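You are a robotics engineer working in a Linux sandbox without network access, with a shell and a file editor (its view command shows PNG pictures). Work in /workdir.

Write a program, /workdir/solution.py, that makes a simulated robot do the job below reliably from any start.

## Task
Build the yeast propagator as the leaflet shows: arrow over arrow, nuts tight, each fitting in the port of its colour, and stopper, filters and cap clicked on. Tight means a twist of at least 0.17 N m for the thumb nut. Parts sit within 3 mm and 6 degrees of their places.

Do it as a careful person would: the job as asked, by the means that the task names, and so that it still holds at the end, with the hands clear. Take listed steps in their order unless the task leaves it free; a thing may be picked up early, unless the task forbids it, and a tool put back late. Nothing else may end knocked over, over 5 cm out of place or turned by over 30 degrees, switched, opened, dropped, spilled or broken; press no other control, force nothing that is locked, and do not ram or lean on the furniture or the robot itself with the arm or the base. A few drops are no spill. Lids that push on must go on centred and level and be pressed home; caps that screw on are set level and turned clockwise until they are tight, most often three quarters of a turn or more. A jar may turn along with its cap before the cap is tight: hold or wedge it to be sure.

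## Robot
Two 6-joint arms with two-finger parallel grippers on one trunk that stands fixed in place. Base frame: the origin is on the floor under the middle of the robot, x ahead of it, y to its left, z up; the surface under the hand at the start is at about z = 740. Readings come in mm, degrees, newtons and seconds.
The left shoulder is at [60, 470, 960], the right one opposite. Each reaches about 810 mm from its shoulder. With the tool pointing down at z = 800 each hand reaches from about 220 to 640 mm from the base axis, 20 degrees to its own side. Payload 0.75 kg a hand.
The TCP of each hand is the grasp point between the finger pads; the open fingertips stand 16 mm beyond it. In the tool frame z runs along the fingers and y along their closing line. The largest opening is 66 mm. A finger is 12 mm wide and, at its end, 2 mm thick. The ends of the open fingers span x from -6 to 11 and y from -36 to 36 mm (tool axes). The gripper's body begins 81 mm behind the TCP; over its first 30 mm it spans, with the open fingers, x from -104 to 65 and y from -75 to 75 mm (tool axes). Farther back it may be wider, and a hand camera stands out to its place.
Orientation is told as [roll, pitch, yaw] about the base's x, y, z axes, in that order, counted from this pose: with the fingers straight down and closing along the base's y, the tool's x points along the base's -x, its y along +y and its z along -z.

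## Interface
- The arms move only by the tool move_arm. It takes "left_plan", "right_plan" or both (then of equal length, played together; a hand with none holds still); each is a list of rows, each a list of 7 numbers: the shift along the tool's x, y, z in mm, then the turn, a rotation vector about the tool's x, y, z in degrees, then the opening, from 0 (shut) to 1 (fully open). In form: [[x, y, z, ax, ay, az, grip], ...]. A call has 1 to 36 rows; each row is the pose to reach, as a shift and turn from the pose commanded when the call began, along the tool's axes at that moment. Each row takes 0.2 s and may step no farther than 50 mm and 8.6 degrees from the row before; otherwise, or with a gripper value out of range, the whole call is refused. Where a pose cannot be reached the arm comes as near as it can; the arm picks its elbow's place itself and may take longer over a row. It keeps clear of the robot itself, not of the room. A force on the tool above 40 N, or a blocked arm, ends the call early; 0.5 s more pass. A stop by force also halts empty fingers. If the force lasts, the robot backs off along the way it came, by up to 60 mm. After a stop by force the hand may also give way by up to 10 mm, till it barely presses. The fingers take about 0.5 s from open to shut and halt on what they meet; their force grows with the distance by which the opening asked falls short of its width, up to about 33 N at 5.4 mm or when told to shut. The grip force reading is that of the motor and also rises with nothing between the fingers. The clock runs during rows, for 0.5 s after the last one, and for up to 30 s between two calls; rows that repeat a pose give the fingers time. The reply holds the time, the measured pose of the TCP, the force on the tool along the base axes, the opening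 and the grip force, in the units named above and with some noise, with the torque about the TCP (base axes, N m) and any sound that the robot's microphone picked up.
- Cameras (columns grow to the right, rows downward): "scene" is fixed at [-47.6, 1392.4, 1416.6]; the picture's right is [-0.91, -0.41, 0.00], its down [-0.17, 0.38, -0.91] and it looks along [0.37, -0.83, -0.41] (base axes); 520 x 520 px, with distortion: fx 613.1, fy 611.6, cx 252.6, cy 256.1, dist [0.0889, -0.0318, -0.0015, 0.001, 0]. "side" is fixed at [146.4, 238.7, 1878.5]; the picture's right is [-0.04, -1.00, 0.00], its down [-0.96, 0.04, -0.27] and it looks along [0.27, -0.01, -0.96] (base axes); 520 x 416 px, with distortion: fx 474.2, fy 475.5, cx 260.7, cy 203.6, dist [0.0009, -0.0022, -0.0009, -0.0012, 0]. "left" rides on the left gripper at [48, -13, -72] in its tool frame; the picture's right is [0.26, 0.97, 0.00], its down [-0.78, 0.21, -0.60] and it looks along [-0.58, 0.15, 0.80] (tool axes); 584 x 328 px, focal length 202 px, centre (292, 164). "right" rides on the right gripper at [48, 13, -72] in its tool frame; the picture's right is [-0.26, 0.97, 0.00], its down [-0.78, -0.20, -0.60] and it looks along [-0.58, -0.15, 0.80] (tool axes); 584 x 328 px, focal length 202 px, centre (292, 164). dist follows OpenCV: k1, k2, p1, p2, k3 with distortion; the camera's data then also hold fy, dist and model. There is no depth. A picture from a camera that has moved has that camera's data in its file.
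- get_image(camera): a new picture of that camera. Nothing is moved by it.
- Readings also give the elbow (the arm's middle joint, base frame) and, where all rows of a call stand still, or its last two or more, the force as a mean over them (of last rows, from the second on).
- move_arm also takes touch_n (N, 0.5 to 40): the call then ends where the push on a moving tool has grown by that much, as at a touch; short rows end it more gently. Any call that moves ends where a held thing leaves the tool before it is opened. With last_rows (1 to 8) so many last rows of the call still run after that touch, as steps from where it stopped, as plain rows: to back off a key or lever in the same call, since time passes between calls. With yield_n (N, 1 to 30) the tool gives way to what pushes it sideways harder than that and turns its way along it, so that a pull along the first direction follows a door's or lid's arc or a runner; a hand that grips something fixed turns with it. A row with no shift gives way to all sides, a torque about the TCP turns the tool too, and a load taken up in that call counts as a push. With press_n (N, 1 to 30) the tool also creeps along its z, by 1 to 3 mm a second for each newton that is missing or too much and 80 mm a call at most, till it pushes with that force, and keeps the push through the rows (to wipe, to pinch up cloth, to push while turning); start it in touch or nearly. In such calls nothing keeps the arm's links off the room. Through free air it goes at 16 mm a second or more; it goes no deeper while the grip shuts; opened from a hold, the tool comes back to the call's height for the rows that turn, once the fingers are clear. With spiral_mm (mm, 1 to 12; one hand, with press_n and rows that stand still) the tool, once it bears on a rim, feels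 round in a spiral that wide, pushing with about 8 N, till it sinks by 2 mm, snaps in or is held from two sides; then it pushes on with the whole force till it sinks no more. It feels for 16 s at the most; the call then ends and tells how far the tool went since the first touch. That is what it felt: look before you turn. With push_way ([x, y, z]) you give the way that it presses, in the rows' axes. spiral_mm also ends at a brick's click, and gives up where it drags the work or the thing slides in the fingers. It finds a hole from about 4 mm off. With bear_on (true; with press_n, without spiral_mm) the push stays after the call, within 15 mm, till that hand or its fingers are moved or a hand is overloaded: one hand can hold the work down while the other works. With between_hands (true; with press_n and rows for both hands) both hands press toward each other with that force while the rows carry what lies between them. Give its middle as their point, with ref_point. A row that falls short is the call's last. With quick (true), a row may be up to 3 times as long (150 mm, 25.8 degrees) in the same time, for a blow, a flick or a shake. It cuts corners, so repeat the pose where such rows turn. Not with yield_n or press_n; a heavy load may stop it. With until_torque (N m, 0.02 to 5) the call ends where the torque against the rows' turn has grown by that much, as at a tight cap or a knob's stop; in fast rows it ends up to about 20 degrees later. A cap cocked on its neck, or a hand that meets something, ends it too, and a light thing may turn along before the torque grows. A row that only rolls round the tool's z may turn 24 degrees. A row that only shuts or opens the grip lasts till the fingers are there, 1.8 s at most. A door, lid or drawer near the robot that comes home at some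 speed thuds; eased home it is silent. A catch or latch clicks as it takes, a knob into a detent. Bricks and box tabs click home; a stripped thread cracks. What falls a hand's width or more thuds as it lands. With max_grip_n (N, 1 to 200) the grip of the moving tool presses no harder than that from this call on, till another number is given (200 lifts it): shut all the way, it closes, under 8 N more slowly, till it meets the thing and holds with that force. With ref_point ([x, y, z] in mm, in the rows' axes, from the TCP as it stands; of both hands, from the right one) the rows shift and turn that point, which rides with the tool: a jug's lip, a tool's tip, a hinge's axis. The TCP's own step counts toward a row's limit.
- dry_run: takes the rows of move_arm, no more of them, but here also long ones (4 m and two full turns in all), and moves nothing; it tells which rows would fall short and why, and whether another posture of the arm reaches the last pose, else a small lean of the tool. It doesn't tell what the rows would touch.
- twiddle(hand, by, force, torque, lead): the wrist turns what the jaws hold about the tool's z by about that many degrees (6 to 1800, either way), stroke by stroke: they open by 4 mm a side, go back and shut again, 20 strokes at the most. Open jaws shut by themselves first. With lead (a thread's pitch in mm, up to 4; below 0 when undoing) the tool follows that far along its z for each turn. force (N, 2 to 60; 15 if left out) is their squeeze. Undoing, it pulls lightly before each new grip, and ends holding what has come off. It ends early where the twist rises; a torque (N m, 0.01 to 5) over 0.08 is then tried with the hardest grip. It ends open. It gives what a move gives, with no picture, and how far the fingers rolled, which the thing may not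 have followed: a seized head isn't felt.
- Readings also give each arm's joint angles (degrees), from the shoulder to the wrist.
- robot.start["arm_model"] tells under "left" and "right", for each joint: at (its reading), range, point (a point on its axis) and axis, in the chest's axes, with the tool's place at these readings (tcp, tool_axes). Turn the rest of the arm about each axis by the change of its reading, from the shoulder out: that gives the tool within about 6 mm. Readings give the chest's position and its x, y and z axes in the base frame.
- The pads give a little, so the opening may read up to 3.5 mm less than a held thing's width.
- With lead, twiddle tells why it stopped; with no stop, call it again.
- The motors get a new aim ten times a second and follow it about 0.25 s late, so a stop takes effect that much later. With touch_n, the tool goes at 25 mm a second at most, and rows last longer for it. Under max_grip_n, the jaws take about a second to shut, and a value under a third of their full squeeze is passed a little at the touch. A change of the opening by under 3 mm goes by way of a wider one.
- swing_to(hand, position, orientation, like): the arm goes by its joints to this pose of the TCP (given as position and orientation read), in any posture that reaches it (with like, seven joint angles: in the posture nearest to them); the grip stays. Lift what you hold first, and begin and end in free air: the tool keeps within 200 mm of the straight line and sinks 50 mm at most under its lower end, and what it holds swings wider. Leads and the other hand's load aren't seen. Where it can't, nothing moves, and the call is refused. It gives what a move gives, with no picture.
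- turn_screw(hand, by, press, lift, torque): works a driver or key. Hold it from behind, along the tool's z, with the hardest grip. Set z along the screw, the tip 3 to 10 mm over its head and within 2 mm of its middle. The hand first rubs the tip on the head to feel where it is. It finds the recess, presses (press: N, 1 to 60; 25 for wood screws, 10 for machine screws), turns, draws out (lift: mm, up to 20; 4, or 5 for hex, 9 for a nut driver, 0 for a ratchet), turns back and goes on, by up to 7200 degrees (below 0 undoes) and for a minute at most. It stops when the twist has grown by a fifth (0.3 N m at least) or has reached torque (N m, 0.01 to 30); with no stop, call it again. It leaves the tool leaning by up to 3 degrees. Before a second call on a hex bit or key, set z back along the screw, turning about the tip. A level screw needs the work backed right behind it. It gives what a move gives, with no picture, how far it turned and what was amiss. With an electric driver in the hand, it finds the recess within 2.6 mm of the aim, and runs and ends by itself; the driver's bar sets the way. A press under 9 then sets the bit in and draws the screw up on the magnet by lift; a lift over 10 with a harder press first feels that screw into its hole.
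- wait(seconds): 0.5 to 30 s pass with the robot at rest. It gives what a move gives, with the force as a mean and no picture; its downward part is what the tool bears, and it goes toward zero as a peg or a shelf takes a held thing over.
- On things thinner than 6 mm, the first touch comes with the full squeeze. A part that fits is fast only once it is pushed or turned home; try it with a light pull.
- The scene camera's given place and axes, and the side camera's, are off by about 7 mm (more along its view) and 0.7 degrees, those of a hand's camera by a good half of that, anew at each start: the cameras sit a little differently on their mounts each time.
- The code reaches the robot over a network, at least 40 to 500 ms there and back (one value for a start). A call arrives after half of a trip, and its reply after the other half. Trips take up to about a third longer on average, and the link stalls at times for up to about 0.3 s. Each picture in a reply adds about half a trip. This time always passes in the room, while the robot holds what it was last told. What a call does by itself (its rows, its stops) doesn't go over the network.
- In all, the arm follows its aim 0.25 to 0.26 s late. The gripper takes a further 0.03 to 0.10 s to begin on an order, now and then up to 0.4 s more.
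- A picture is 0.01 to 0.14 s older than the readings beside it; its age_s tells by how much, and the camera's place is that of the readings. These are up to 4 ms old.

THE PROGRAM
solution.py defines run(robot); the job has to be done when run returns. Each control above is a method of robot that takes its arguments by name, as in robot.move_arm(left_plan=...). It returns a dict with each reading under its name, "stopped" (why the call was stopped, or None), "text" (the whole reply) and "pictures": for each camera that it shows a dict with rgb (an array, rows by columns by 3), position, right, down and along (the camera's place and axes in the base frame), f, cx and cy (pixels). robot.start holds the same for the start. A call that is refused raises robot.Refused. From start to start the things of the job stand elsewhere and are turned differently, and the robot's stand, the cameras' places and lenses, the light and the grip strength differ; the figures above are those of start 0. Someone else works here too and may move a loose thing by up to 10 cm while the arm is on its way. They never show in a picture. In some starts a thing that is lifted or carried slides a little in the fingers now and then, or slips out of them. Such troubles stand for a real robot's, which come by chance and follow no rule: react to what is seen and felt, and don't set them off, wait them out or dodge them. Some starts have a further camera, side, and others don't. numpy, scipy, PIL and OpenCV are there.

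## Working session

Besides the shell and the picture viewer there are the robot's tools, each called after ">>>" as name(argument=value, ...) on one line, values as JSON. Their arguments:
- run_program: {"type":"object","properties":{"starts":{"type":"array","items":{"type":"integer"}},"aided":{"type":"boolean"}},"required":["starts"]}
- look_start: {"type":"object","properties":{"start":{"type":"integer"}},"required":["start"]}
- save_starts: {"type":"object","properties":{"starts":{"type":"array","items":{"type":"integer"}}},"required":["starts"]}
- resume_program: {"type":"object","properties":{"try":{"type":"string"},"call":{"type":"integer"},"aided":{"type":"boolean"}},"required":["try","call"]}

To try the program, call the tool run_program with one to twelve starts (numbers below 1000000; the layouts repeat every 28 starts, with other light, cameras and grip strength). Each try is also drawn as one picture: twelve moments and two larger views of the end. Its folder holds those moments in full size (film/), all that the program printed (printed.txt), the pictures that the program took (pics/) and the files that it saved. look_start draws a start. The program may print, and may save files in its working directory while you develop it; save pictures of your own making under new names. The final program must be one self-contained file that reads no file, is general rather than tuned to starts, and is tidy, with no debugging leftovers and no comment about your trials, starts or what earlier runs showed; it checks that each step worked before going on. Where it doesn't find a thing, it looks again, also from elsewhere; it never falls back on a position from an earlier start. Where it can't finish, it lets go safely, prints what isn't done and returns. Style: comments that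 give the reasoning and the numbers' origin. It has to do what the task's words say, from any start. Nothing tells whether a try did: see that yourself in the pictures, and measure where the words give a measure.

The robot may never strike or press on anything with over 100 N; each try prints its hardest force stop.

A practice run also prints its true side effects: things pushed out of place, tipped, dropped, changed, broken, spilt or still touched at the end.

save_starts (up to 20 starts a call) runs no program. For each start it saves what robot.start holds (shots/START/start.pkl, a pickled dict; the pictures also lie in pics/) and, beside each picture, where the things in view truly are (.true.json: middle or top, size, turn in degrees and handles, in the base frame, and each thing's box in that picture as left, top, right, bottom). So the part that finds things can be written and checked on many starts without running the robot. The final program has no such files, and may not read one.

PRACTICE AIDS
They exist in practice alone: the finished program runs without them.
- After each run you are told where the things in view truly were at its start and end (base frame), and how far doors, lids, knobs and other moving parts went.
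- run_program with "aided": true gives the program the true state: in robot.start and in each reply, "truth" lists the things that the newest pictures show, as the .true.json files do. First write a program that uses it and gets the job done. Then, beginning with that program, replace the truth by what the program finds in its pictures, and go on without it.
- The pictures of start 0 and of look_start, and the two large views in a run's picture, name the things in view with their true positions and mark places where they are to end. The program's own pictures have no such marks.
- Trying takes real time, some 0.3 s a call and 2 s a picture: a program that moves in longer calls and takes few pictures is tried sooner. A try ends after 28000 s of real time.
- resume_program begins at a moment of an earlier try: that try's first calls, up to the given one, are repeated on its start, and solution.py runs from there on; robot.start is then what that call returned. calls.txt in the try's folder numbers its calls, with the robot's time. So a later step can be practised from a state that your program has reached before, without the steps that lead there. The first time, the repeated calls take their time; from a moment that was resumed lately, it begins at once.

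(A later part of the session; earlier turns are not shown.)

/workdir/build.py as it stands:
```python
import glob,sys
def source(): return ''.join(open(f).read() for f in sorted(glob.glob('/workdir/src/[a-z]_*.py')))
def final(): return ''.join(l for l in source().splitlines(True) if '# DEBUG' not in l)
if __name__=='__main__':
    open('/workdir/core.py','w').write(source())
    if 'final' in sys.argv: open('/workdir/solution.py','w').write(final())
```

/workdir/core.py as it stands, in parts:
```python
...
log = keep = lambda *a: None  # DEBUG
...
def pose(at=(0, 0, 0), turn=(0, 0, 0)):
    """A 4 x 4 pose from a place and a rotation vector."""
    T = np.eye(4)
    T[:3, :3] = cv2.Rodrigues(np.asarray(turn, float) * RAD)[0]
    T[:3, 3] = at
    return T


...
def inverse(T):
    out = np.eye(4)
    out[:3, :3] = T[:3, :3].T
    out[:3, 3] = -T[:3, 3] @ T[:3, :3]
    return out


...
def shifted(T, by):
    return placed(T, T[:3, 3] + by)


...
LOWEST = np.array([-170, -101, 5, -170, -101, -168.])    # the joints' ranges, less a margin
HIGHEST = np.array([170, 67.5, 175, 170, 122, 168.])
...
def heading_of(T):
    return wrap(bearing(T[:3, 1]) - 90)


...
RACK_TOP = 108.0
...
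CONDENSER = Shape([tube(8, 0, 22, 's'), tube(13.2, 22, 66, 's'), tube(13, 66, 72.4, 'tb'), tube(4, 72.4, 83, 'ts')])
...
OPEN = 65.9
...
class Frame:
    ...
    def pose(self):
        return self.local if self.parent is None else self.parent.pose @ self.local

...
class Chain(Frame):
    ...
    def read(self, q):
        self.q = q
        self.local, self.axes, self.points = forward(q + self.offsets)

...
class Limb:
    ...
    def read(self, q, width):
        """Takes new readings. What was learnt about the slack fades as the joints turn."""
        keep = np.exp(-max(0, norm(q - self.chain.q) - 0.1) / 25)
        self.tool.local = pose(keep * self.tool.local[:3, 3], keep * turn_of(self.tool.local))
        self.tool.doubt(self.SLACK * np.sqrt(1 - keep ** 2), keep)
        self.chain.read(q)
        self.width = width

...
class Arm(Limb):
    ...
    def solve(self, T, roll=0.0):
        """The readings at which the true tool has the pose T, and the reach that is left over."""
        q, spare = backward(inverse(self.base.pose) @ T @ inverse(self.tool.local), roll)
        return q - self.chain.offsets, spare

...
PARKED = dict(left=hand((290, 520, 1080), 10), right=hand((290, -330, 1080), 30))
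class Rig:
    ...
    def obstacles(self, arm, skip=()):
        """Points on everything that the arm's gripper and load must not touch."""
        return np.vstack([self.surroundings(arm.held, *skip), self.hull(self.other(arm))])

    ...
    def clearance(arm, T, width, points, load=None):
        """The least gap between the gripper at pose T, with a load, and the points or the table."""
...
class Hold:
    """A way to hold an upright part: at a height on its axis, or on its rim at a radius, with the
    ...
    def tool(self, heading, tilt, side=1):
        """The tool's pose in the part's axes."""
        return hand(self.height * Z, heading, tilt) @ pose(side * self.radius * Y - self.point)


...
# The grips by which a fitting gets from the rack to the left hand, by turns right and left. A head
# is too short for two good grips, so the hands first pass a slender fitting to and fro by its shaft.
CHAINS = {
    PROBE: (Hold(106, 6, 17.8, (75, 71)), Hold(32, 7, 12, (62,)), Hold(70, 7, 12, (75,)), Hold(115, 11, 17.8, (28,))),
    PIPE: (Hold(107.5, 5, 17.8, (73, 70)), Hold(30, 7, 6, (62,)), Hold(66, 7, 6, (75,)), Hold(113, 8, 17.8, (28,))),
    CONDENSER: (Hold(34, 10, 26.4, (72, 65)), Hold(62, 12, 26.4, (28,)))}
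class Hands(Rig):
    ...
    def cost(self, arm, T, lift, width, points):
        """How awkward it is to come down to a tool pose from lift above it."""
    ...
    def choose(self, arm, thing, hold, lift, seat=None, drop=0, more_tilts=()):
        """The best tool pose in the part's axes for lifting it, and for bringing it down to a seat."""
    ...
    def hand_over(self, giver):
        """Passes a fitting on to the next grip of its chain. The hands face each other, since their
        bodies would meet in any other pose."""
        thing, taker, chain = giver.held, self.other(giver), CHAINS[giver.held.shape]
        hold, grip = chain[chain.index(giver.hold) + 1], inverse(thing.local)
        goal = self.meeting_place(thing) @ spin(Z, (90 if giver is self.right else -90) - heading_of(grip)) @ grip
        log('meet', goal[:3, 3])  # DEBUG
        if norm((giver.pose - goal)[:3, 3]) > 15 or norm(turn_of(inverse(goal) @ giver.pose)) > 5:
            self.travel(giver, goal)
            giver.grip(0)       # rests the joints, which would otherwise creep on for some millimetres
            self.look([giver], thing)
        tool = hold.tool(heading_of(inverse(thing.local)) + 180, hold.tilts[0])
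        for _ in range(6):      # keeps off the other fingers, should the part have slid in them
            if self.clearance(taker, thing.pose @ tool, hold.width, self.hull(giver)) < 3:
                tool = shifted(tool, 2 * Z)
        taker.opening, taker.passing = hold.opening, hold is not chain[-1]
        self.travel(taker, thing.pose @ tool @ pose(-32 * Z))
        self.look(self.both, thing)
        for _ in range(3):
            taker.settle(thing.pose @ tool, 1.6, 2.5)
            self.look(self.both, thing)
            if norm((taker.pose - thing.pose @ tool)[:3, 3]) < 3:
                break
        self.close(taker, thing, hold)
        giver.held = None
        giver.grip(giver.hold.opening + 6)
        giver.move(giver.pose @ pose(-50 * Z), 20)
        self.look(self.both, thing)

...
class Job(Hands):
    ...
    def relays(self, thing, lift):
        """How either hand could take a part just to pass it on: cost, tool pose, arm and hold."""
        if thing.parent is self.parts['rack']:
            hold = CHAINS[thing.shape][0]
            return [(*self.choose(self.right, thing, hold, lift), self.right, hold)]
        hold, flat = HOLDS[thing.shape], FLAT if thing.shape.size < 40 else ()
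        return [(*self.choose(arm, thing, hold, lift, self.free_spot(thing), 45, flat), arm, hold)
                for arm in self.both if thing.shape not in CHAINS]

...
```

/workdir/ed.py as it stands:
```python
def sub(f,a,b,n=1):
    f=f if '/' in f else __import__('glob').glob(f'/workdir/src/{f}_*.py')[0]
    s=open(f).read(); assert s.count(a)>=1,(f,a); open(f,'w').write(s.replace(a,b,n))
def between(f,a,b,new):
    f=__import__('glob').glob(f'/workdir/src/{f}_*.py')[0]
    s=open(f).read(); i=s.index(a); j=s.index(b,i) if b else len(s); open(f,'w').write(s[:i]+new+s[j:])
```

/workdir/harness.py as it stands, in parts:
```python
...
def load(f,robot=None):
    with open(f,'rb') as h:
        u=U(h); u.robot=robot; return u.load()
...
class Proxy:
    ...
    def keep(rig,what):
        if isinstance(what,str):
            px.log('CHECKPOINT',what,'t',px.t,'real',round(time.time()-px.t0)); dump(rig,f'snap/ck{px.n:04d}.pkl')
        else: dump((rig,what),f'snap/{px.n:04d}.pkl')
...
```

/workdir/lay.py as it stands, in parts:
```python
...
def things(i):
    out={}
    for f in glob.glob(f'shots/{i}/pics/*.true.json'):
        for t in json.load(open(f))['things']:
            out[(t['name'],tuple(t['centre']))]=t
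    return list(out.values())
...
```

```bash
cd /workdir && cat src/e_find.py; cat plan.py; cat whole.py; cat harness.py
```

```text
# ---------------------------------------------------------------------------- colours

TABLE_COLOUR = np.array([0.945, 1.095, 0.96])    # relative to grey
TABLE_AREA = np.array([[250, -420], [760, 830]])    # x and y between which parts are looked for
HUES = dict(red=(-15, 8), gasket=(4, 18), orange=(15, 32), yellow=(39, 60), green=(115, 165),
            blue=(200, 235), purple=(250, 290))


def balance(arm, views):
    """Sets a camera's colour gains from the table, which fills most of the work area."""
    colours = []
    ground = np.mgrid[270:660:10, -300:700:10, TABLE:TABLE + 1].reshape(3, -1).T
    for view in views:
        view.recall()
        pixels = view.pixels(ground, arm.camera.pose)
        columns, rows = pixels[view.shows(pixels)].astype(int).T
        colours.append(view.rgb[rows, columns].astype(float))
    colours = np.vstack(colours)
    colours = colours[colours.mean(1) > 0.55 * np.percentile(colours.mean(1), 85)]     # not the fingers
    tint = colours / colours.mean(1, keepdims=True)
    table = norm(tint - np.median(tint, 0), axis=1) < 0.04
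    arm.gains = TABLE_COLOUR / np.median(colours[table], 0)


def paints(view):
    """How much each pixel has of each colour, from 0 to 1."""
    image = view.balanced(0.8)
    hue, saturation, value = cv2.split(cv2.cvtColor(image, cv2.COLOR_RGB2HSV))
    vivid = ((saturation - 0.3) / 0.2).clip(0, 1) * (value > 0.25)
    out = {name: vivid * (abs(wrap(hue - (a + b) / 2)) < (b - a) / 2) for name, (a, b) in HUES.items()}
    light = image.mean(-1)
    greenness = (image[..., 1] - (image[..., 0] + image[..., 2]) / 2) / (light + 0.01)
    out['black'] = ((0.55 - light) / 0.2).clip(0, 1) * (1 - vivid)
    out['grey'] = ((0.12 - greenness) / 0.1).clip(0, 1) * (1 - vivid) * (1 - out['black'])
    out['white'] = out['grey'] * ((light - 1.0) / 0.2).clip(0, 1)
    out['clear'] = ((0.145 - greenness) / 0.03).clip(-1, 1) * (greenness > 0.06) * (1 - vivid)
    return out


# ---------------------------------------------------------------------------- first calibration

def find_fingers(arm, views):
    """Places a camera by its hand's fingers. They alone stay put in all its views, so the median
    of these shows their outline; flattening the dark tones hides the edges within them."""
    world, outline = arm.world, copy.copy(views[0])
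    outline.image = np.median([view.image for view in views], 0).clip(0.35).astype(np.float32)
    outline.recall()
    start, results = world.state(), []
    for depth in range(-12, 16, 3):
        world.restore(start)
        arm.camera.nudge(np.array([0, 0, 0, 0, 0, depth]))
        results.append((np.mean(outline.fit(arm.tips) or 0), world.state()))
    share, state = max(results, key=lambda r: r[0])
    log('fingers', arm.side, [r[0] for r in results])  # DEBUG
    if share < 0.85:
        raise Trouble(f'the {arm.side} camera does not show its fingers')
    world.restore(state)
    for view in views[:4]:
        view.recall()
        view.fit(arm.tips)


def spots(view):
    """Small coloured patches that lie whole in the picture: colour and ray in the camera's axes."""
    found, colours = [], paints(view)
    fingers = cv2.morphologyEx((colours['black'] > 0.5).astype(np.uint8), cv2.MORPH_OPEN, np.ones((25, 25)))
    fingers = cv2.dilate(fingers, np.ones((7, 7)))
    for colour in ('red', 'orange', 'yellow', 'green', 'blue', 'purple'):
        mask = (colours[colour] > 0.5).astype(np.uint8)
        for contour in cv2.findContours(mask, cv2.RETR_EXTERNAL, cv2.CHAIN_APPROX_NONE)[0]:
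            rim, moments = contour[:, 0], cv2.moments(cv2.convexHull(contour))
            if (20 < moments['m00'] < 1500 and cv2.contourArea(contour) > 0.7 * moments['m00']
                    and view.shows(rim, 1).all() and not fingers[rim[:, 1], rim[:, 0]].any()):
                centre = np.array([moments['m10'], moments['m01']]) / moments['m00']
                found.append((colour, np.append((centre - view.centre) / view.f, 1)))
    return found


def agree(world, views):
    """Corrects the arms until spots of one colour fall on the same places in all the views."""
    seen = [(view, spots(view)) for view in views]
    level = TABLE + 15      # the mean height of ports, arrows and small parts

    def pairs():
        places, slopes, colours, owners = [], [], [], []
        for number, (view, found) in enumerate(seen):
            view.recall()
            camera = view.arm.camera.pose
            effect = view.arm.camera.effect(camera[:3, 3])
            effect[:, view.arm.tool.rows] = 0
            for colour, ray in found:
                ray = camera[:3, :3] @ ray
                reach = ray * (level - camera[2, 3]) / min(ray[2], -1e-3)
                place = camera[:3, 3] + reach
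                if norm(reach) < 520 and 230 < place[0] < 640 and -420 < place[1] < 760:
                    shift = effect[3:] + np.cross(effect[:3].T, reach).T * RAD
                    places.append(place[:2])
                    slopes.append(shift[:2] - np.outer(ray[:2] / ray[2], shift[2]))
                    colours.append(colour)
                    owners.append((number, world.arms.index(view.arm)))
        places, slopes, colours, owners = map(np.array, (places, slopes, colours, owners))
        if len(places) < 12:
            raise Trouble('the survey shows too few parts')
        i, j = np.nonzero((colours[:, None] == colours) & (owners[:, :1] < owners[:, 0]))
        near = norm(places[i] - places[j], axis=1) < 160
        i, j = i[near], j[near]
        return places[i] - places[j], slopes[i] - slopes[j], owners[i, 1], owners[j, 1]

    def apply(step):
        for frame, part in zip(world.frames, step.reshape(-1, 6)):
            frame.nudge(part)

    prior = np.linalg.inv(world.cov + 1e-9 * np.eye(len(world.cov)))
    total = np.zeros(len(prior))
    gaps, slopes, first, second = pairs()
    for number, arm in enumerate(world.arms):
        # The wrist's offsets are large enough to pair the wrong spots, so they are tried out first.
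        own = (first == number) & (second == number)
        tries = np.zeros((len(prior), 9 ** 3))
        tries[arm.chain.rows][3:] = np.mgrid[-10:11:2.5, -10:11:2.5, -10:11:2.5].reshape(3, -1)
        misses = ((gaps[own, :, None] + slopes[own] @ tries) ** 2).sum(1)
        total += tries[:, np.exp(-misses / (2 * 12 ** 2)).sum(0).argmax()]
    apply(total)
    for radius in (20, 16, 13, 10, 8, 6, 5, 4, 4):
        gaps, slopes, _, _ = pairs()
        weights = np.exp(-(gaps ** 2).sum(1) / (2 * radius ** 2)) / (2 * radius ** 2)
        information = np.einsum('p,pai,paj->ij', weights, slopes, slopes) + prior
        step = -np.linalg.solve(information, np.einsum('p,pai,pa->i', weights, slopes, gaps) + prior @ total)
        total += step
        apply(step)
    world.cov = np.linalg.inv(information)


# ---------------------------------------------------------------------------- finding parts

def ring(colour, height, inner, outer, weight=1.0, at=(0, 0)):
    return colour, height, inner, outer, weight, np.array(at[:2], float)


def patch(colour, height, radius):
    """A patch of a colour with none of it around."""
    return [ring(colour, height, 0, radius - 2), ring(colour, height, radius + 5, radius + 12, -1)]


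# What an upright part looks like in slices at its own heights. Rings off the axis tell its yaw.
LOOKS = {
    STAND: [ring('blue', 36, 0, 60, 0.5), ring('blue', 36, 76, 96, 0.5), ring('blue', 36, 66, 72, -0.5),
            ring('blue', 36, 108, 116, -0.5), ring('orange', 36, 0, 5, 0.5, at=(-81, 0))],
    PLATE: [ring('grey', 6, 58, 94), ring('grey', 6, 100, 110, -1), ring('orange', 6, 0, 5, 0.5, at=(-81, 0))],
    GASKET: [ring('gasket', 10, 58, 68)],
    CAGE: [ring('grey', 3, 53, 59, 1.3), ring('grey', 3, 64, 72, -0.7), ring('grey', 3, 25, 47, -0.6)]
          + [ring('grey', 3, 0, 3, 0.03, at=polar(r, a)) for r in (25, 40) for a in (0, 90, 180, 270)],
    VESSEL: [ring('clear', z, a, b, w) for z in (2, 50, 103) for a, b, w in ((45, 63, 0.22), (70, 85, -0.22))],
    NUT: patch('orange', 18, 12),
    EXHAUST_FILTER: patch('purple', 22, 19),
    CAP: patch('yellow', 12, 8),
    STOPPER: patch('black', 19, 9),
    IMPELLER: [ring('grey', 8, 9, 22, 1.4), ring('grey', 8, 29, 36, -1.4), ring('grey', 28, 5, 8, 0.4)]
              + [ring('grey', 10, 0, 2, 0.02, at=polar(20, a)) for a in range(0, 360, 60)],
    AIR_FILTER: [ring('white', 24, 0, 13), ring('grey', 24, 21, 28, -1)],
}


class Plan:
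    """Views laid over each other on level planes: what truly lies in a plane falls together."""
    CELL = 2.0

    def __init__(self, views):
        self.xs, self.ys = (np.arange(a, b, self.CELL) for a, b in zip(*TABLE_AREA + [[-110], [110]]))
        self.grid = np.stack(np.meshgrid(self.xs, self.ys, indexing='ij'), -1)
        self.inside = ((self.grid > TABLE_AREA[0]) & (self.grid < TABLE_AREA[1])).all(-1)
        self.views, self.layers, self.slices = views, [], {}
        for view in views:
            view.recall()
            camera = view.arm.camera.pose
            pixels = np.mgrid[1.5:view.limits[1]:4, 1.5:view.limits[0]:4][::-1].transpose(1, 2, 0)
            rays = np.dstack([(pixels - view.centre) / view.f, np.ones(pixels.shape[:2])]) @ camera[:3, :3].T
            rays /= norm(rays, axis=2, keepdims=True)
            free = view.unhidden(camera[:3, 3] + 130 * rays.reshape(-1, 3), camera[:3, 3], things=[])
            # Steep and near looks count most: they see the finest and are the least often hidden.
            worth = (free.reshape(rays.shape[:2]) * (-rays[..., 2]).clip(0) ** 3).astype(np.float32)
            worth = cv2.resize(cv2.erode(worth, np.ones((3, 3))), view.rgb.shape[1::-1])
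            lens = np.array([[view.f, 0, view.centre[0]], [0, view.f, view.centre[1]], [0, 0, 1]])
            self.layers.append((lens @ inverse(camera)[:3], worth * (250 / (camera[2, 3] - TABLE)) ** 2, paints(view)))

    def slice(self, colour, height):
        """The mean share of a colour over the plane at a height above the table."""
        if (colour, height) not in self.slices:
            total = np.zeros(self.grid.shape, np.float32)
            cells = np.array([[0, self.CELL, self.xs[0]], [self.CELL, 0, self.ys[0]], [0, 0, TABLE + height], [0, 0, 1]])
            for projection, worth, colours in self.layers:
                warp = projection @ cells
                ahead = warp[2, 1] * np.arange(len(self.xs))[:, None] + warp[2, 0] * np.arange(len(self.ys)) > -warp[2, 2]
                layer = np.dstack([colours[colour] * worth, worth]).astype(np.float32)
                cv2.add(total, cv2.warpPerspective(layer, warp, ahead.shape[::-1], flags=cv2.INTER_LINEAR | cv2.WARP_INVERSE_MAP),
                        total, ahead.view(np.uint8))
            self.slices[colour, height] = total[..., 0] / (total[..., 1] + 0.1)
        return self.slices[colour, height]

    def response(self, colour, height, inner, outer, weight):
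        steps = np.arange(-(outer // self.CELL), outer // self.CELL + 1) * self.CELL
        radii = np.hypot(steps[:, None], steps)
        kernel = ((radii >= inner) & (radii <= outer)).astype(np.float32)
        return cv2.filter2D(self.slice(colour, height), -1, kernel * weight / kernel.sum())

    def guesses(self, looks, allowed):
        """The best scores and poses for a part's looks among the allowed cells."""
        anchor = looks[0][5]
        centred = sum(self.response(*r[:5]) for r in looks if (r[5] == anchor).all())
        centred = np.where(allowed & self.inside, centred, -9)
        aside = [(self.response(*r[:5]), r[5] - anchor) for r in looks if (r[5] != anchor).any()]
        yaws, found = np.arange(-180, 180), []
        for _ in range(4):
            cell = np.unravel_index(centred.argmax(), centred.shape)
            scores = np.full(len(yaws), centred[cell])
            for response, at in aside:
                i, j = np.rint(cell + polar(norm(at), yaws + bearing(at))[:, :2] / self.CELL).astype(int).T
                scores += response[i.clip(0, len(self.xs) - 1), j.clip(0, len(self.ys) - 1)]
            scores = cv2.blur(np.tile(scores, 3)[None], (5, 1))[0, 360:720]
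            found.append((scores.max(), pose((*self.grid[cell], TABLE), Z * yaws[scores.argmax()]) @ pose((*-anchor, 0))))
            centred[norm(self.grid - self.grid[cell], axis=-1) < 15] = -9
        return [f for f in found if f[0] > max(f[0] for f in found) - 0.3]

    def free(self, shape, things):
        """The cells where a shape would not stand in one of the things."""
        allowed = np.ones(self.grid.shape[:2], bool)
        radius = footprint(shape) if shape is not RACK else 10
        for thing in things:
            T = thing.pose
            if thing.shape is RACK:
                local = (self.grid - T[:2, 3]) @ T[:2, :2]
                allowed &= (abs(local - (115, 0)) > np.array([140, 25]) + radius - 8).any(-1)
            elif thing.parent is None:
                allowed &= norm(self.grid - thing.middle[:2], axis=-1) > footprint(thing.shape) + radius - 8
        return allowed

    def locate(self, thing, looks, riders=(), near=None):
        """Puts a thing where its colours are and its edges, or those of what rides on it, match
        best. Tells whether it is there."""
        world = thing.world
        others = [t for t in world.things if t is not thing]
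        allowed = self.free(thing.shape, others)
        if near is not None:
            allowed &= norm(self.grid - near[:2], axis=-1) < 140
        turns = any(r[5].any() for r in looks)
        world.things = others + [thing] + [t for t in riders if t not in others]
        start, results = world.state(), []
        for score, T in self.guesses(looks, allowed):
            for yaw in (0, -6, 6) if thing.shape is STAND else (0,):    # pillars look alike
                world.restore(start)
                thing.attach(None, spread(0, 3 * turns, 4, 0), T @ spin(Z, yaw))
                results.append((score, self.match([t for t in (thing, *riders) if len(t.shape.edges)]), world.state()))
        score, share, state = max(results, key=lambda r: r[0] + 2 * r[1])
        log('locate', thing.name, [(round(a, 2), round(b, 2)) for a, b, _ in results])  # DEBUG
        found = share > MATCH and score > (0.08 if thing.shape is VESSEL else 0.3)
        world.restore(state if found else start)
        if not found:
            world.things = others
        return found

    def confirm(self, thing, parent, seat):
        """Tells whether a lost thing is in a seat, and if so puts it there."""
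        world, start = thing.world, thing.world.state()
        world.things.append(thing)
        thing.attach(parent, spread(0.5, 15 * (thing.shape in PERIODS), 0.5, 1.5), parent.pose @ seat)
        if self.match([thing]) > MATCH + 0.1:
            thing.play = spread(1, 0, 1, 1)
            return True
        world.things.pop()
        world.restore(start)
        return False

    def match(self, things):
        """The mean share of edges that match in the views that show the things best."""
        points = np.vstack([carry(t.pose, t.shape.skin[::1 + len(t.shape.skin) // 40]) for t in things])
        others = [t for t in things[0].world.things if t not in things]
        merits = {}
        for view in self.views:
            view.recall()
            camera = view.arm.camera.pose
            shown = points[view.shows(view.pixels(points, camera))]
            if len(shown):
                merits[view] = (view.unhidden(shown, camera[:3, 3], others).sum()
                                / norm(points.mean(0) - camera[:3, 3]))
        shares = []
        for view in sorted(merits, key=merits.get, reverse=True)[:4]:
            view.recall()
            for thing in things:
                found = view.match(thing)
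                if found is not None:
                    shares.append(found[0].mean())
                    view.world.absorb(*found[1:])
        return np.mean(shares) if shares else 0.0


def footprint(shape):
    return norm(shape.skin[:, :2], axis=1).max()
"""offline dry run of all plans on the true layouts"""
import sys,types,pickle,time,traceback,harness,lay
import core as c, numpy as np
from core import *
np.set_printoptions(precision=0)
def build(s):
    d=pickle.load(open(f'shots/{s}/start.pkl','rb')); job=Job(types.SimpleNamespace(start=d,Refused=KeyError)); P=job.parts
    T=lay.things(s); cnt={}
    N={'propagator stand':('stand',90),'culture vessel':('vessel',0),'vessel gasket':('gasket',0),'head plate':('head plate',90),'baffle cage':('baffle cage',45),'impeller':('impeller ',0),'thumb nut':('nut ',0),'acidity probe':('rack',0)}
    for t in T:
        if t['name'] in N:
            n,o=N[t['name']]
            if n[-1]==' ': cnt[n]=cnt.get(n,0)+1; n+=str(cnt[n])
            P[n].local=pose((*t['centre'][:2],TABLE),Z*(t['yaw']+o))
    if not P['rack'].local[2,3]:
        t=[t for t in T if t['name']=='exhaust condenser'][0]; P['rack'].local=pose((*t['centre'][:2],TABLE),Z*t['yaw'])@pose(-230*X)
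    job.world.things+=[t for t in P.values() if t.pose[2,3]>700]
    rng=np.random.default_rng(s+SEED)
    for t in P.values():
        if t.pose[2,3]<700:
            pts=np.vstack([carry(k.pose,k.shape.skin) for k in job.world.things])
            while True:
                p=rng.uniform((430,P['stand'].pose[1,3]-430),(550,P['stand'].pose[1,3]-120))
                g=norm(pts[:,:2]-p,axis=1).min()
                if 40<g<(55 if HARD else 200) and carry(inverse(P['rack'].pose),(*p,0))[1]*0==0 and (carry(inverse(P['rack'].pose),(*p,0))[1]<0 or carry(inverse(P['rack'].pose),(*p,0))[0]<-40): break
            t.local=pose((*p,TABLE)); job.world.things.append(t)
    for a in job.both: a.read(a.solve(PARKED[a.side])[0],OPEN)
    return job
def one(s):
    job=build(s); out=[]; st=dict(gap=99,spare=99,n=0)
    def follow(arm,path,**o):
        pts=job.obstacles(arm,skip=[st['thing']]); q=arm.chain.q
        for T in path:
            q,sp=arm.solve(T,q[3]); st['spare']=min(st['spare'],sp)
            if not((q>LOWEST).all() and (q<HIGHEST).all()): out.append(f'!LIMIT {arm.side} {q}')
            g=job.clearance(arm,T,arm.width,pts)
            if g<min(st['gap'],-.5):
                st['c'].append(f"@{traceback.extract_stack()[-2].name}/{traceback.extract_stack()[-3].name} {arm.side[0]} {T[:3,3]} {g:.0f} "+min(job.world.things,key=lambda t:99 if t is st['thing'] else job.clearance(arm,T,arm.width,carry(t.pose,t.shape.skin))).name)
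            st['gap']=min(st['gap'],g)
        arm.read(q,arm.opening or arm.width); st['n']+=len(path)+4
        return dict(text='click',left_wrist_torque=[0,0,.5])
    def grip(arm,o,**k):
        arm.width=o or arm.width-13*bool(arm.opening); arm.opening=o
    def hop(arm,q,rate=0): follow(arm,[arm.place(q)])
    Arm.hop=hop; Job.check_seat=lambda *a:0
    def press(a,f,p): job.clicks+=1
    Arm.follow=follow; Arm.grip=grip; Arm.press=press
    job.look=lambda *a:1.0; job.report=lambda *a:0; job.twist=lambda r:(1,1); job.reply={'left_wrist_force':[0,0,0],'right_wrist_force':[0,0,0],'left_grasp_force':0,'right_grasp_force':0}
    def log(*a):
        if a[0]=='choose': st['c'].append(f"{a[1][0]}{min(a[3]):.0f}/{np.argmin(a[3])}")
        if a[0]=='meet': st['c'].append('m'+','.join(f'{x:.0f}' for x in a[1]))
        if a[0]=='seat': st['c'].append(f"s{a[2]:.0f}")
        if a[0]=='travel' and a[4]<min(a[3],3)-1: st['c'].append(f"T{a[4]}")
        if a[0]=='down' and '-d' in sys.argv: print(st['thing'].name,a[1],np.array2string(a[8],precision=1),a[9],a[10])
        if a[0]=='stroke': st['c'].append(f"k{a[2]}")
    c.log=log
    take=job.take
    def tk(arm,thing,hold,tool,lift):
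        k=job.cost(arm,thing.pose@tool,lift,hold.opening,job.obstacles(arm,skip=[thing])); st['used']=max(st['used'],k); st['c'].append(f'<{arm.side[0]}{k:.0f}t{180-lean(tool):.0f}>'); take(arm,thing,hold,tool,lift)
    job.take=tk
    t0=time.time()
    st.update(c=[]); boxed=job.boxed_in()
    if boxed: out.append('!boxed '+str([b.name for b in boxed]))
    for step,aside in [(b,True) for b in boxed]+[(b,False) for b in BODY+NUTS+FITTINGS]:
        st.update(thing=job.parts[step.name],gap=99,spare=99,c=[],used=0)
        try:
            job.mount(step,aside)
            if step in NUTS and not aside: job.turns[step.name]=4.6; job.run_down(step)
        except Trouble as e:
            out.append(f'!{step.name}: {e} {st["c"]} {st["thing"].pose[:2,3]} {job.stand.pose[:2,3]} {job.parts["rack"].pose[:2,3]} {turn_of(job.parts["rack"].pose)}')
            for a in job.both: a.held=None; a.read(a.solve(PARKED[a.side])[0],OPEN)
            st['thing'].attach(job.parts[step.onto],spread(),job.parts[step.onto].pose@step.seat); continue
        bad=st['gap']<-.5 or st['spare']<5 or any(x[0] in 's' and float(x[1:].split('/')[0])>12 for x in st['c']) or st['used']>10
        out.append(('!' if bad else '')+step.name[:5]+':'+','.join(st['c'])+(f" gap{st['gap']:.0f} sp{st['spare']:.0f}" if bad else ''))
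    return f"{s} t{time.time()-t0:.0f} rows{st['n']} "+' '.join(o for o in out if VERB or o[0]=='!')
VERB='-v' in sys.argv; HARD='-h' in sys.argv; SEED=100*('-s' in sys.argv)
if __name__=='__main__':
    from multiprocessing import Pool
    S=[int(a) for a in sys.argv[1:] if a[0]!='-'] or range(28)
    for r in Pool(2).imap(one,S): print(r,flush=True)
import sys; sys.path.insert(0,'/workdir')
import harness, exp4
def run(robot): harness.run(robot,exp4.main)
"""Development wrapper: logs, snapshots and checkpoints around core."""
import os,sys,io,pickle,time,traceback,json,types
os.environ.setdefault('OMP_NUM_THREADS','1')
import numpy as np, cv2
import core as c
cv2.setNumThreads(1)
np.set_printoptions(precision=2,suppress=True,linewidth=220)
def names():
    d={id(v):k for k,v in vars(c).items() if isinstance(v,c.Shape)}
    return d
class P(pickle.Pickler):
    N=None
    def persistent_id(s,o):
        if isinstance(o,c.Shape): return ('shape',names()[id(o)])
        if isinstance(o,c.Hold):
            for s_,ch in c.CHAINS.items():
                if o in ch: return ('hold',names()[id(s_)],ch.index(o))
        if isinstance(o,Proxy): return ('robot',)
        if isinstance(o,np.ndarray) and o.ndim==3 and o.shape[0]>200 and o.shape[2]==3:
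            return ('png',cv2.imencode('.png',o)[1].tobytes()) if o.dtype==np.uint8 else ('none',)
class U(pickle.Unpickler):
    robot=None
    def persistent_load(s,p):
        if p[0]=='shape': return getattr(c,p[1])
        if p[0]=='hold': return c.CHAINS[getattr(c,p[1])][p[2]]
        if p[0]=='robot': return s.robot
        if p[0]=='png': return cv2.imdecode(np.frombuffer(p[1],np.uint8),cv2.IMREAD_UNCHANGED)
def dump(o,f):
    with open(f,'wb') as h: P(h).dump(o)
def load(f,robot=None):
    with open(f,'rb') as h:
        u=U(h); u.robot=robot; return u.load()
def fmt(a):
    if isinstance(a,(float,np.floating)): return f'{a:.2f}'
    if isinstance(a,(list,tuple)): return '['+' '.join(map(fmt,a))+']'
    return str(a)
class Proxy:
    def __init__(s,robot,n=0):
        s.r=robot; s.n=n; s.start=robot.start; s.Refused=robot.Refused; s.f=open('log.txt','a'); s.t=0; s.calls=[]; s.t0=time.time()
    def log(s,*a): s.f.write(f'{s.n:4d} '+' '.join(map(fmt,a))+'\n'); s.f.flush()
    def __getattr__(s,name):
        def call(**kw):
            try: o=getattr(s.r,name)(**kw)
            except s.Refused as e:
                s.log('REFUSED',name,e); raise
            s.n+=1; s.t=o.get('t',s.t)
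            s.calls.append((s.n,name,kw,dict({k:v for k,v in o.items() if k!='pictures'},real=time.time()-s.t0,cpu=time.process_time())))
            extra=[l for l in o.get('text','').split('\n') if l and not l.startswith(('stops so far','t:','left_','right_','chest','left joints','right joints'))] if name!='get_image' else []
            if extra: s.log('TEXT',name,' | '.join(extra)[:400])
            return o
        return call
def run(robot,main,resume=None):
    os.makedirs('snap',exist_ok=True)
    px=Proxy(robot,resume[-1] if resume else 0)
    c.log=px.log
    def keep(rig,what):
        if isinstance(what,str):
            px.log('CHECKPOINT',what,'t',px.t,'real',round(time.time()-px.t0)); dump(rig,f'snap/ck{px.n:04d}.pkl')
        else: dump((rig,what),f'snap/{px.n:04d}.pkl')
    c.keep=keep
    f=resume and f'/workdir/runs/{resume[0]}/snap/ck{resume[1]:04d}.pkl'
    job=load(f,px) if resume and os.path.exists(f) else None
    try: main(px,job)
    except Exception:
        px.log(traceback.format_exc()); print(traceback.format_exc()[-90:])
    finally:
        px.log('END t',px.t,'real',round(time.time()-px.t0)); pickle.dump(px.calls,open('calls.pkl','wb'))
```

```bash
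cd /workdir && ls runs | tail -14; ls runs/041_start57/snap | grep ck | tail -8; grep -n "choose\|TROUBLE" runs/041_start57/log.txt | tail -24; cat lay.py exp4.py; nproc
```

```text
039_start51
040_start46
041_start52
041_start53
041_start54
041_start55
041_start56
041_start57
041_start58
041_start59
041_start60
041_start61
041_start62
041_start63
ck0809.pkl
ck0824.pkl
ck0852.pkl
ck0866.pkl
ck0887.pkl
ck0899.pkl
ck0914.pkl
ck0935.pkl
636: 670 choose left sample pipe [inf inf inf inf]
639: 671 choose right sample pipe [6.15 6.35]
720: 761 choose left air pipe [inf inf inf inf]
723: 762 choose right air pipe [4.71 4.50]
799: 853 choose left temperature probe [inf inf inf inf]
802: 854 choose right temperature probe [22.44 12.33]
873: 936 choose left oxygen probe [inf inf inf inf]
876: 937 choose right oxygen probe [inf inf]
877: 937 TROUBLE Trouble('neither hand gets at the oxygen probe')
880: 940 choose left oxygen probe [inf inf inf inf]
881: 940 choose right oxygen probe [inf inf]
882: 940 TROUBLE Trouble('neither hand gets at the oxygen probe')
885: 943 choose left oxygen probe [inf inf inf inf]
886: 943 choose right oxygen probe [inf inf]
887: 943 TROUBLE Trouble('neither hand gets at the oxygen probe')
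890: 946 choose left oxygen probe [inf inf inf inf]
893: 947 choose right oxygen probe [inf inf]
894: 947 TROUBLE Trouble('neither hand gets at the oxygen probe')
897: 950 choose left oxygen probe [inf inf inf inf]
898: 950 choose right oxygen probe [inf inf]
899: 950 TROUBLE Trouble('neither hand gets at the oxygen probe')
902: 953 choose left oxygen probe [inf inf inf inf]
903: 953 choose right oxygen probe [inf inf]
904: 953 TROUBLE Trouble('neither hand gets at the oxygen probe')
import json,glob,pickle,numpy as np
def things(i):
    out={}
    for f in glob.glob(f'shots/{i}/pics/*.true.json'):
        for t in json.load(open(f))['things']:
            out[(t['name'],tuple(t['centre']))]=t
    return list(out.values())
if __name__=='__main__':
  for i in range(28):
    T=things(i); d=pickle.load(open(f'shots/{i}/start.pkl','rb'))
    s=f"{i:2d} {'side' if 'side' in d['pictures'] else '    '} "
    for n in ['propagator stand','culture vessel','baffle cage','vessel gasket','head plate','acidity probe','exhaust condenser','impeller','thumb nut']:
        s+=n.split()[-1][:4]+':'+' '.join(f"({t['centre'][0]:.0f},{t['centre'][1]:.0f},{t['yaw']:.0f})" for t in T if t['name']==n)+' '
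    print(s, 'z',T[0]['foot_top_z'][0], set(t['name'] for t in T)-set(t['name'] for t in things(0)))
  for i in range(28):
    d=pickle.load(open(f'shots/{i}/start.pkl','rb'))
    p=d['pictures']
    print(i,d['left_position'],d['right_position'],p['scene']['position'],p['scene']['rgb'].shape,p['scene']['f'],p['left']['f'],p['right']['f'],p['left']['rgb'].shape,'dist' in p['left'], p['side']['position'] if 'side' in p else None)
import core as c
def main(robot,job):
    if job is None: return c.run(robot)
    job.reply=robot.start
    try:
        job.build(); print('built')
    except (c.Trouble,robot.Refused) as t: job.give_up(t)
2
```

```bash
cd /workdir && cat > t40.py <<'E'
import lay,numpy as np
for s in range(28):
    T=lay.things(s)
    d={t['name']:t for t in T}
    print(s,' '.join(f"{n[:4]}({d[n]['centre'][0]:.0f},{d[n]['centre'][1]:.0f})" for n in ('acidity probe','exhaust condenser','propagator stand') if n in d))
E
python t40.py
```

```text
0 acid(573,93) exha(625,-131) prop(506,259)
1 acid(630,150) exha(588,-76) prop(532,326)
2 acid(606,-65) exha(680,-283) prop(524,157)
3 acid(551,26) exha(664,-175) prop(526,255)
4 acid(564,88) exha(582,-141) prop(490,250)
5 acid(607,70) exha(586,-159) prop(527,230)
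6 acid(561,73) exha(630,-146) prop(537,240)
7 acid(656,-35) exha(609,-260) prop(490,150)
8 acid(648,-17) exha(636,-247) prop(522,145)
9 acid(609,-2) exha(624,-231) prop(490,150)
10 acid(652,-50) exha(593,-272) prop(490,150)
11 acid(565,78) exha(620,-145) prop(535,251)
12 acid(614,20) exha(565,-205) prop(531,241)
13 acid(637,-45) exha(555,-260) prop(490,150)
14 acid(613,24) exha(581,-203) prop(521,253)
15 acid(549,80) exha(600,-144) prop(462,257)
16 acid(572,39) exha(605,-188) prop(482,256)
17 acid(600,98) exha(617,-132) prop(490,250)
18 acid(589,22) exha(575,-207) prop(500,254)
19 acid(663,-45) exha(647,-275) prop(490,150)
20 acid(579,96) exha(649,-123) prop(490,250)
21 acid(543,42) exha(569,-186) prop(515,253)
22 acid(619,158) exha(577,-68) prop(526,336)
23 acid(584,79) exha(580,-151) prop(530,243)
24 acid(600,17) exha(567,-211) prop(526,242)
25 acid(590,-55) exha(637,-280) prop(490,150)
26 acid(679,-50) exha(594,-264) prop(530,141)
27 acid(652,-63) exha(614,-290) prop(490,150)
```

```bash
cd /workdir && cat > t41.py <<'E'
import harness,core as c,numpy as np
from core import *
job=harness.load('runs/041_start57/snap/ck0935.pkl')
R,L=job.right,job.left
for a in job.both: a.read(a.solve(PARKED[a.side])[0],OPEN)
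print(R.shoulder,L.shoulder,R.chain.offsets,L.chain.offsets)
for name in ('oxygen probe','acidity probe'):
    th=job.parts[name]; print(name,th.pose[:3,3])
    lift=RACK_TOP+12-th.local[2,3]
    for arm in job.both:
        pts=job.obstacles(arm,skip=[th])
        for tilt in (30,40,50,60,65,71,75,80,85,90):
            h=Hold(106,6,17.8,(tilt,))
            res=[]
            for hd in range(-180,180,10):
                T=th.pose@h.tool(hd,tilt)
                top=shifted(T,lift*Z)
                q,sp=arm.solve(T); q2,sp2=arm.solve(top)
                lim=(q>LOWEST).all() and (q<HIGHEST).all() and (q2>LOWEST).all() and (q2<HIGHEST).all()
                gap=job.clearance(arm,T,h.opening,pts)
                res.append((min(sp,sp2)-100*(not lim)-10*max(0,3-gap),heading_of(T),sp,sp2,gap,lim,q[4],q2[4],job.cost(arm,T,lift,h.opening,pts)))
            r=max(res); print(' ',arm.side,tilt,np.array(r))
E
python t41.py
```

```text
[  60. -470.  960.] [ 60. 470. 960.] [-0.23  0.25 -0.15 -0.11 -0.58  0.25] [ 0.81 -0.01 -0.25 -3.37 -2.   -3.16]
oxygen probe [628.03 100.32 753.  ]
  left 30 [ -1.24 -30.63  22.95  -1.24   4.82   1.    54.23  80.24    inf]
  left 40 [ 33.79 -30.63  55.55  33.79   4.51   1.    33.61  49.86   3.42]
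  left 50 [ 66.09 -30.63  83.97  66.09   4.5    1.    15.49  30.31   4.94]
  left 60 [ 94.07 -30.63 106.59  94.07   3.7    1.    -3.14  12.7   10.37]
  left 65 [100.05 -20.63 109.25 100.05   5.52   1.   -16.82  18.2    3.39]
  left 71 [111.6  -20.63 116.59 111.6    4.76   1.   -23.98 -16.11   4.61]
  left 75 [121.31 -30.63 126.34 124.36   2.7    1.   -26.48 -13.61  13.44]
  left 80 [125.54 -30.63 128.58 130.58   2.7    1.   -33.97 -21.51  10.19]
  left 85 [110.5  -20.63 121.76 127.75   1.87   1.   -42.67 -32.42   8.78]
  left 90 [ 86.38 -20.63 119.43 129.47  -0.3    1.   -49.08 -39.09  14.75]
  right 30 [-223.05   49.37 -103.18 -123.05    3.48    0.     67.36   75.74     inf]
  right 40 [-188.7    49.37  -71.06  -88.7     3.86    0.     56.     64.8      inf]
  right 50 [-157.41   49.37  -43.11  -57.41    3.56    0.     44.06   53.29     inf]
  right 60 [-131.21   39.37  -21.36  -31.21    3.82    0.     32.01   41.51     inf]
  right 65 [-120.02   39.37  -12.78  -20.02    3.56    0.     25.8    35.35     inf]
  right 71 [-116.46   39.37   -4.98   -8.8     2.23    0.     18.46   27.89     inf]
  right 75 [-127.58   19.37  -26.22  -27.58    4.36    0.     35.65   40.02     inf]
  right 80 [-124.2    19.37  -24.2   -22.54    3.66    0.     34.56   37.34     inf]
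  right 85 [-154.39   19.37  -24.04  -19.29   -0.03    0.    -33.46   35.56     inf]
  right 90 [-187.73   19.37  -25.74  -17.87   -3.2     0.    -34.64   34.83     inf]
acidity probe [636.44 145.44 753.  ]
  left 30 [ 15.48 -30.63  40.32  15.48   8.23   1.    48.93  67.39   0.29]
  left 40 [ 48.72 -20.63  71.01  48.72   7.21   1.    31.44  47.03   0.75]
  left 50 [ 76.8  -20.63  98.92  80.62   2.62   1.    16.08  29.4    8.31]
  left 60 [81.95 -0.63 94.13 81.95  6.32  1.   35.07 39.13  1.92]
  left 65 [ 91.78  -0.63 100.78  91.78   6.32   1.   -33.3   38.24   1.92]
  left 71 [101.65  -0.63 106.47 101.65   6.1    1.   -37.69 -35.48   2.13]
  left 75 [106.94  -0.63 108.81 106.94   5.35   1.   -41.3  -37.52   2.95]
  left 80 [110.04  -0.63 110.04 112.02   4.13   1.   -46.24 -41.08   4.68]
  left 85 [ 99.91  -0.63 109.39 115.29   2.05   1.   -51.43 -45.41   8.77]
  left 90 [ 77.39  -0.63 106.85 116.7    0.05   1.   -56.66 -50.21  14.06]
  right 30 [-262.93   59.37 -144.09 -162.93    3.31    0.     67.92   75.81     inf]
  right 40 [-242.93   69.37 -120.93 -137.42    2.45    0.     60.11   67.93     inf]
  right 50 [-221.2    69.37  -95.78 -109.07    1.79    0.     50.42   58.16     inf]
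  right 60 [-213.51    9.37 -104.83 -113.51    5.35    0.     54.41   60.02     inf]
  right 65 [-205.21    9.37  -98.88 -105.21    4.9     0.     52.08   57.01     inf]
  right 71 [-196.93    9.37  -93.62  -96.93    4.09    0.     49.97   53.86     inf]
  right 75 [-192.5     9.37  -91.31  -92.5     4.22    0.     49.04   52.12     inf]
  right 80 [-185.35   19.37  -65.87  -64.29    1.05    0.     36.41   38.91     inf]
  right 85 [-193.79   19.37  -65.59  -61.12    0.18    0.    -35.23   37.26     inf]
  right 90 [-226.47   19.37  -67.11  -59.71   -2.94    0.    -36.24   36.59     inf]
```

```bash
cd /workdir && cp -r src src_old4 && cat > e_1.py <<'E'
from ed import *
sub('i',"""            hold = CHAINS[thing.shape][0]
            return [(*self.choose(self.right, thing, hold, lift), self.right, hold)]
""","""            hold, arms = CHAINS[thing.shape][0], [self.right] if thing.shape is CONDENSER else self.both
            return [(*self.choose(arm, thing, hold, lift), arm, hold) for arm in arms]
""")
sub('h',"""        hold, grip = chain[chain.index(giver.hold) + 1], inverse(thing.local)
""","""        hold, grip = chain[-2 if giver is self.left else chain.index(giver.hold) + 1], inverse(thing.local)
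""")
sub('h',"""# is too short for two good grips, so the hands first pass a slender fitting to and fro by its shaft.
""","""# is too short for two good grips, so the hands first pass a slender fitting to and fro by its shaft.
# Where only the left hand reaches it, that hand takes the first grip and the second is left out.
""")
sub('h',"Hold(106, 6, 17.8, (75, 71))","Hold(106, 6, 17.8, (75, 71, 65))")
sub('h',"Hold(107.5, 5, 17.8, (73, 70))","Hold(107.5, 5, 17.8, (73, 70, 65))")
E
python e_1.py && python build.py && time python plan.py -v 1 22 5 17 | sed 's/.*stopp/stopp/'
```

```text
stopp:l9/1,l1/1,r2/2,<l0t10>,s0,l6/0,<l0t0>,s6 sampl:linf/0,l4/2,r6/2,<l4t65>,m340,9,945,m340,-8,901,s4 air p:linf/0,l6/0,r5/1,<r4t70>,m340,-9,944,m340,7,867,m340,-8,901,s4 tempe:linf/0,l4/0,r9/2,<l4t75>,m340,9,938,m340,-8,901,s2 oxyge:l7/3,<l3t32>,s2 acidi:l4/3,<l0t32>,s2 conde:linf/0,r4/0,<r4t72>,m340,-5,901,s0 cap:linf/0,l6/6,r1/1,<r0t10>,s0,l2/0,<l0t0>,s2 air f:l4/4,<l0t32>,s1 exhau:l5/4,<l1t32>,s0
stopp:l12/2,l3/2,rinf/0,<l2t18>,s0,l6/0,<l0t0>,s6 sampl:linf/0,l4/2,r6/2,<l3t65>,m340,9,945,m340,-8,901,s4 air p:linf/0,l6/0,r5/1,<r4t70>,m340,-9,944,m340,7,867,m340,-8,901,s4 tempe:linf/0,l4/0,r8/2,<l4t75>,m340,9,938,m340,-8,901,s1 oxyge:l5/3,<l0t32>,s2 acidi:l3/2,<l0t25>,s1 conde:linf/0,r4/0,<r4t72>,m340,-5,901,s0 cap:l2/0,<l0t0>,s2 air f:l5/3,<l1t25>,s1 exhau:l3/3,<l0t25>,s0
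stopp:linf/0,linf/0,r0/0,<r0t0>,s0,l6/0,<l0t0>,s6 sampl:linf/0,linf/0,r5/2,<r4t65>,m340,-9,945,m340,7,867,m340,-8,901,s4 air p:linf/0,l8/0,r5/0,<r5t73>,m340,-10,944,m340,7,867,m340,-8,901,s4 tempe:linf/0,l4/0,r3/0,<r3t75>,m340,-9,938,m340,7,865,m340,-8,901,s2 oxyge:linf/0,l3/2,r4/0,<l2t65>,m340,8,939,m340,-8,901,s2 acidi:linf/0,l7/0,r12/2,<l7t75>,m340,9,938,m340,-8,901,s2 conde:linf/0,r4/0,<r4t72>,m340,-5,901,s0 cap:linf/0,l7/6,r1/1,<r0t10>,s0,l2/0,<l0t0>,s2 air f:l4/3,<l1t25>,s0 exhau:l4/3,<l1t25>,s0
stopp:l11/2,l2/2,r3/3,<l0t18>,s0,l6/0,<l0t0>,s6 sampl:linf/0,l58/0,r5/2,<r4t65>,m340,-9,985,m340,7,907,m340,-8,941,s4 air p:linf/0,l9/0,r6/0,<r6t73>,m340,-10,984,m340,7,907,m340,-8,941,s4 tempe:linf/0,l5/0,r3/0,<r3t75>,m340,-9,978,m340,7,905,m340,-8,941,s2 oxyge:linf/0,l3/2,r5/0,<l2t65>,m340,8,979,m340,-8,941,s2 acidi:l6/3,<l1t32>,s2 conde:linf/0,r3/0,<r3t72>,m340,-5,901,s0 cap:l11/4,l5/5,r1/1,<r0t10>,s0,l2/0,<l0t0>,s2 air f:l4/2,<l2t18>,s1 exhau:linf/0,linf/0,r1/1,<r0t10>,s0,l0/0,<l0t0>,s0
real	1m24.860s
user	2m45.306s
sys	0m1.204s
```

```bash
cd /workdir && python build.py final && wc -l solution.py && (python -m pyflakes solution.py 2>&1 | head) ; python - <<'E'
import re,ast,collections
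s=open('/workdir/solution.py').read()
t=ast.parse(s)
names=collections.Counter(re.findall(r'[A-Za-z_]\w*',s))
print([n for n,k in names.items() if k==1 and any(isinstance(x,(ast.FunctionDef,ast.ClassDef)) and x.name==n or isinstance(x,ast.Name) and x.id==n or isinstance(x,ast.Attribute) and x.attr==n and isinstance(x.ctx,ast.Store) or isinstance(x,ast.arg) and x.arg==n for x in ast.walk(t))])
# unused locals
for f in ast.walk(t):
    if isinstance(f,ast.FunctionDef):
        st={x.id for x in ast.walk(f) if isinstance(x,ast.Name) and isinstance(x.ctx,ast.Store)}|{a.arg for a in f.args.args}
        ld={x.id for x in ast.walk(f) if isinstance(x,ast.Name) and isinstance(x.ctx,ast.Load)}
        if st-ld-{'_','self'}: print(f.name,st-ld)
print(max(map(len,s.splitlines())), 'log(' in s, 'keep(' in s, 'report' in s)
E
```

```text
1959 solution.py
python3.13: No module named pyflakes
['Exception', 'getattr', 'tuple', 'isinstance']
edge_points {'numbers'}
130 False False False
```

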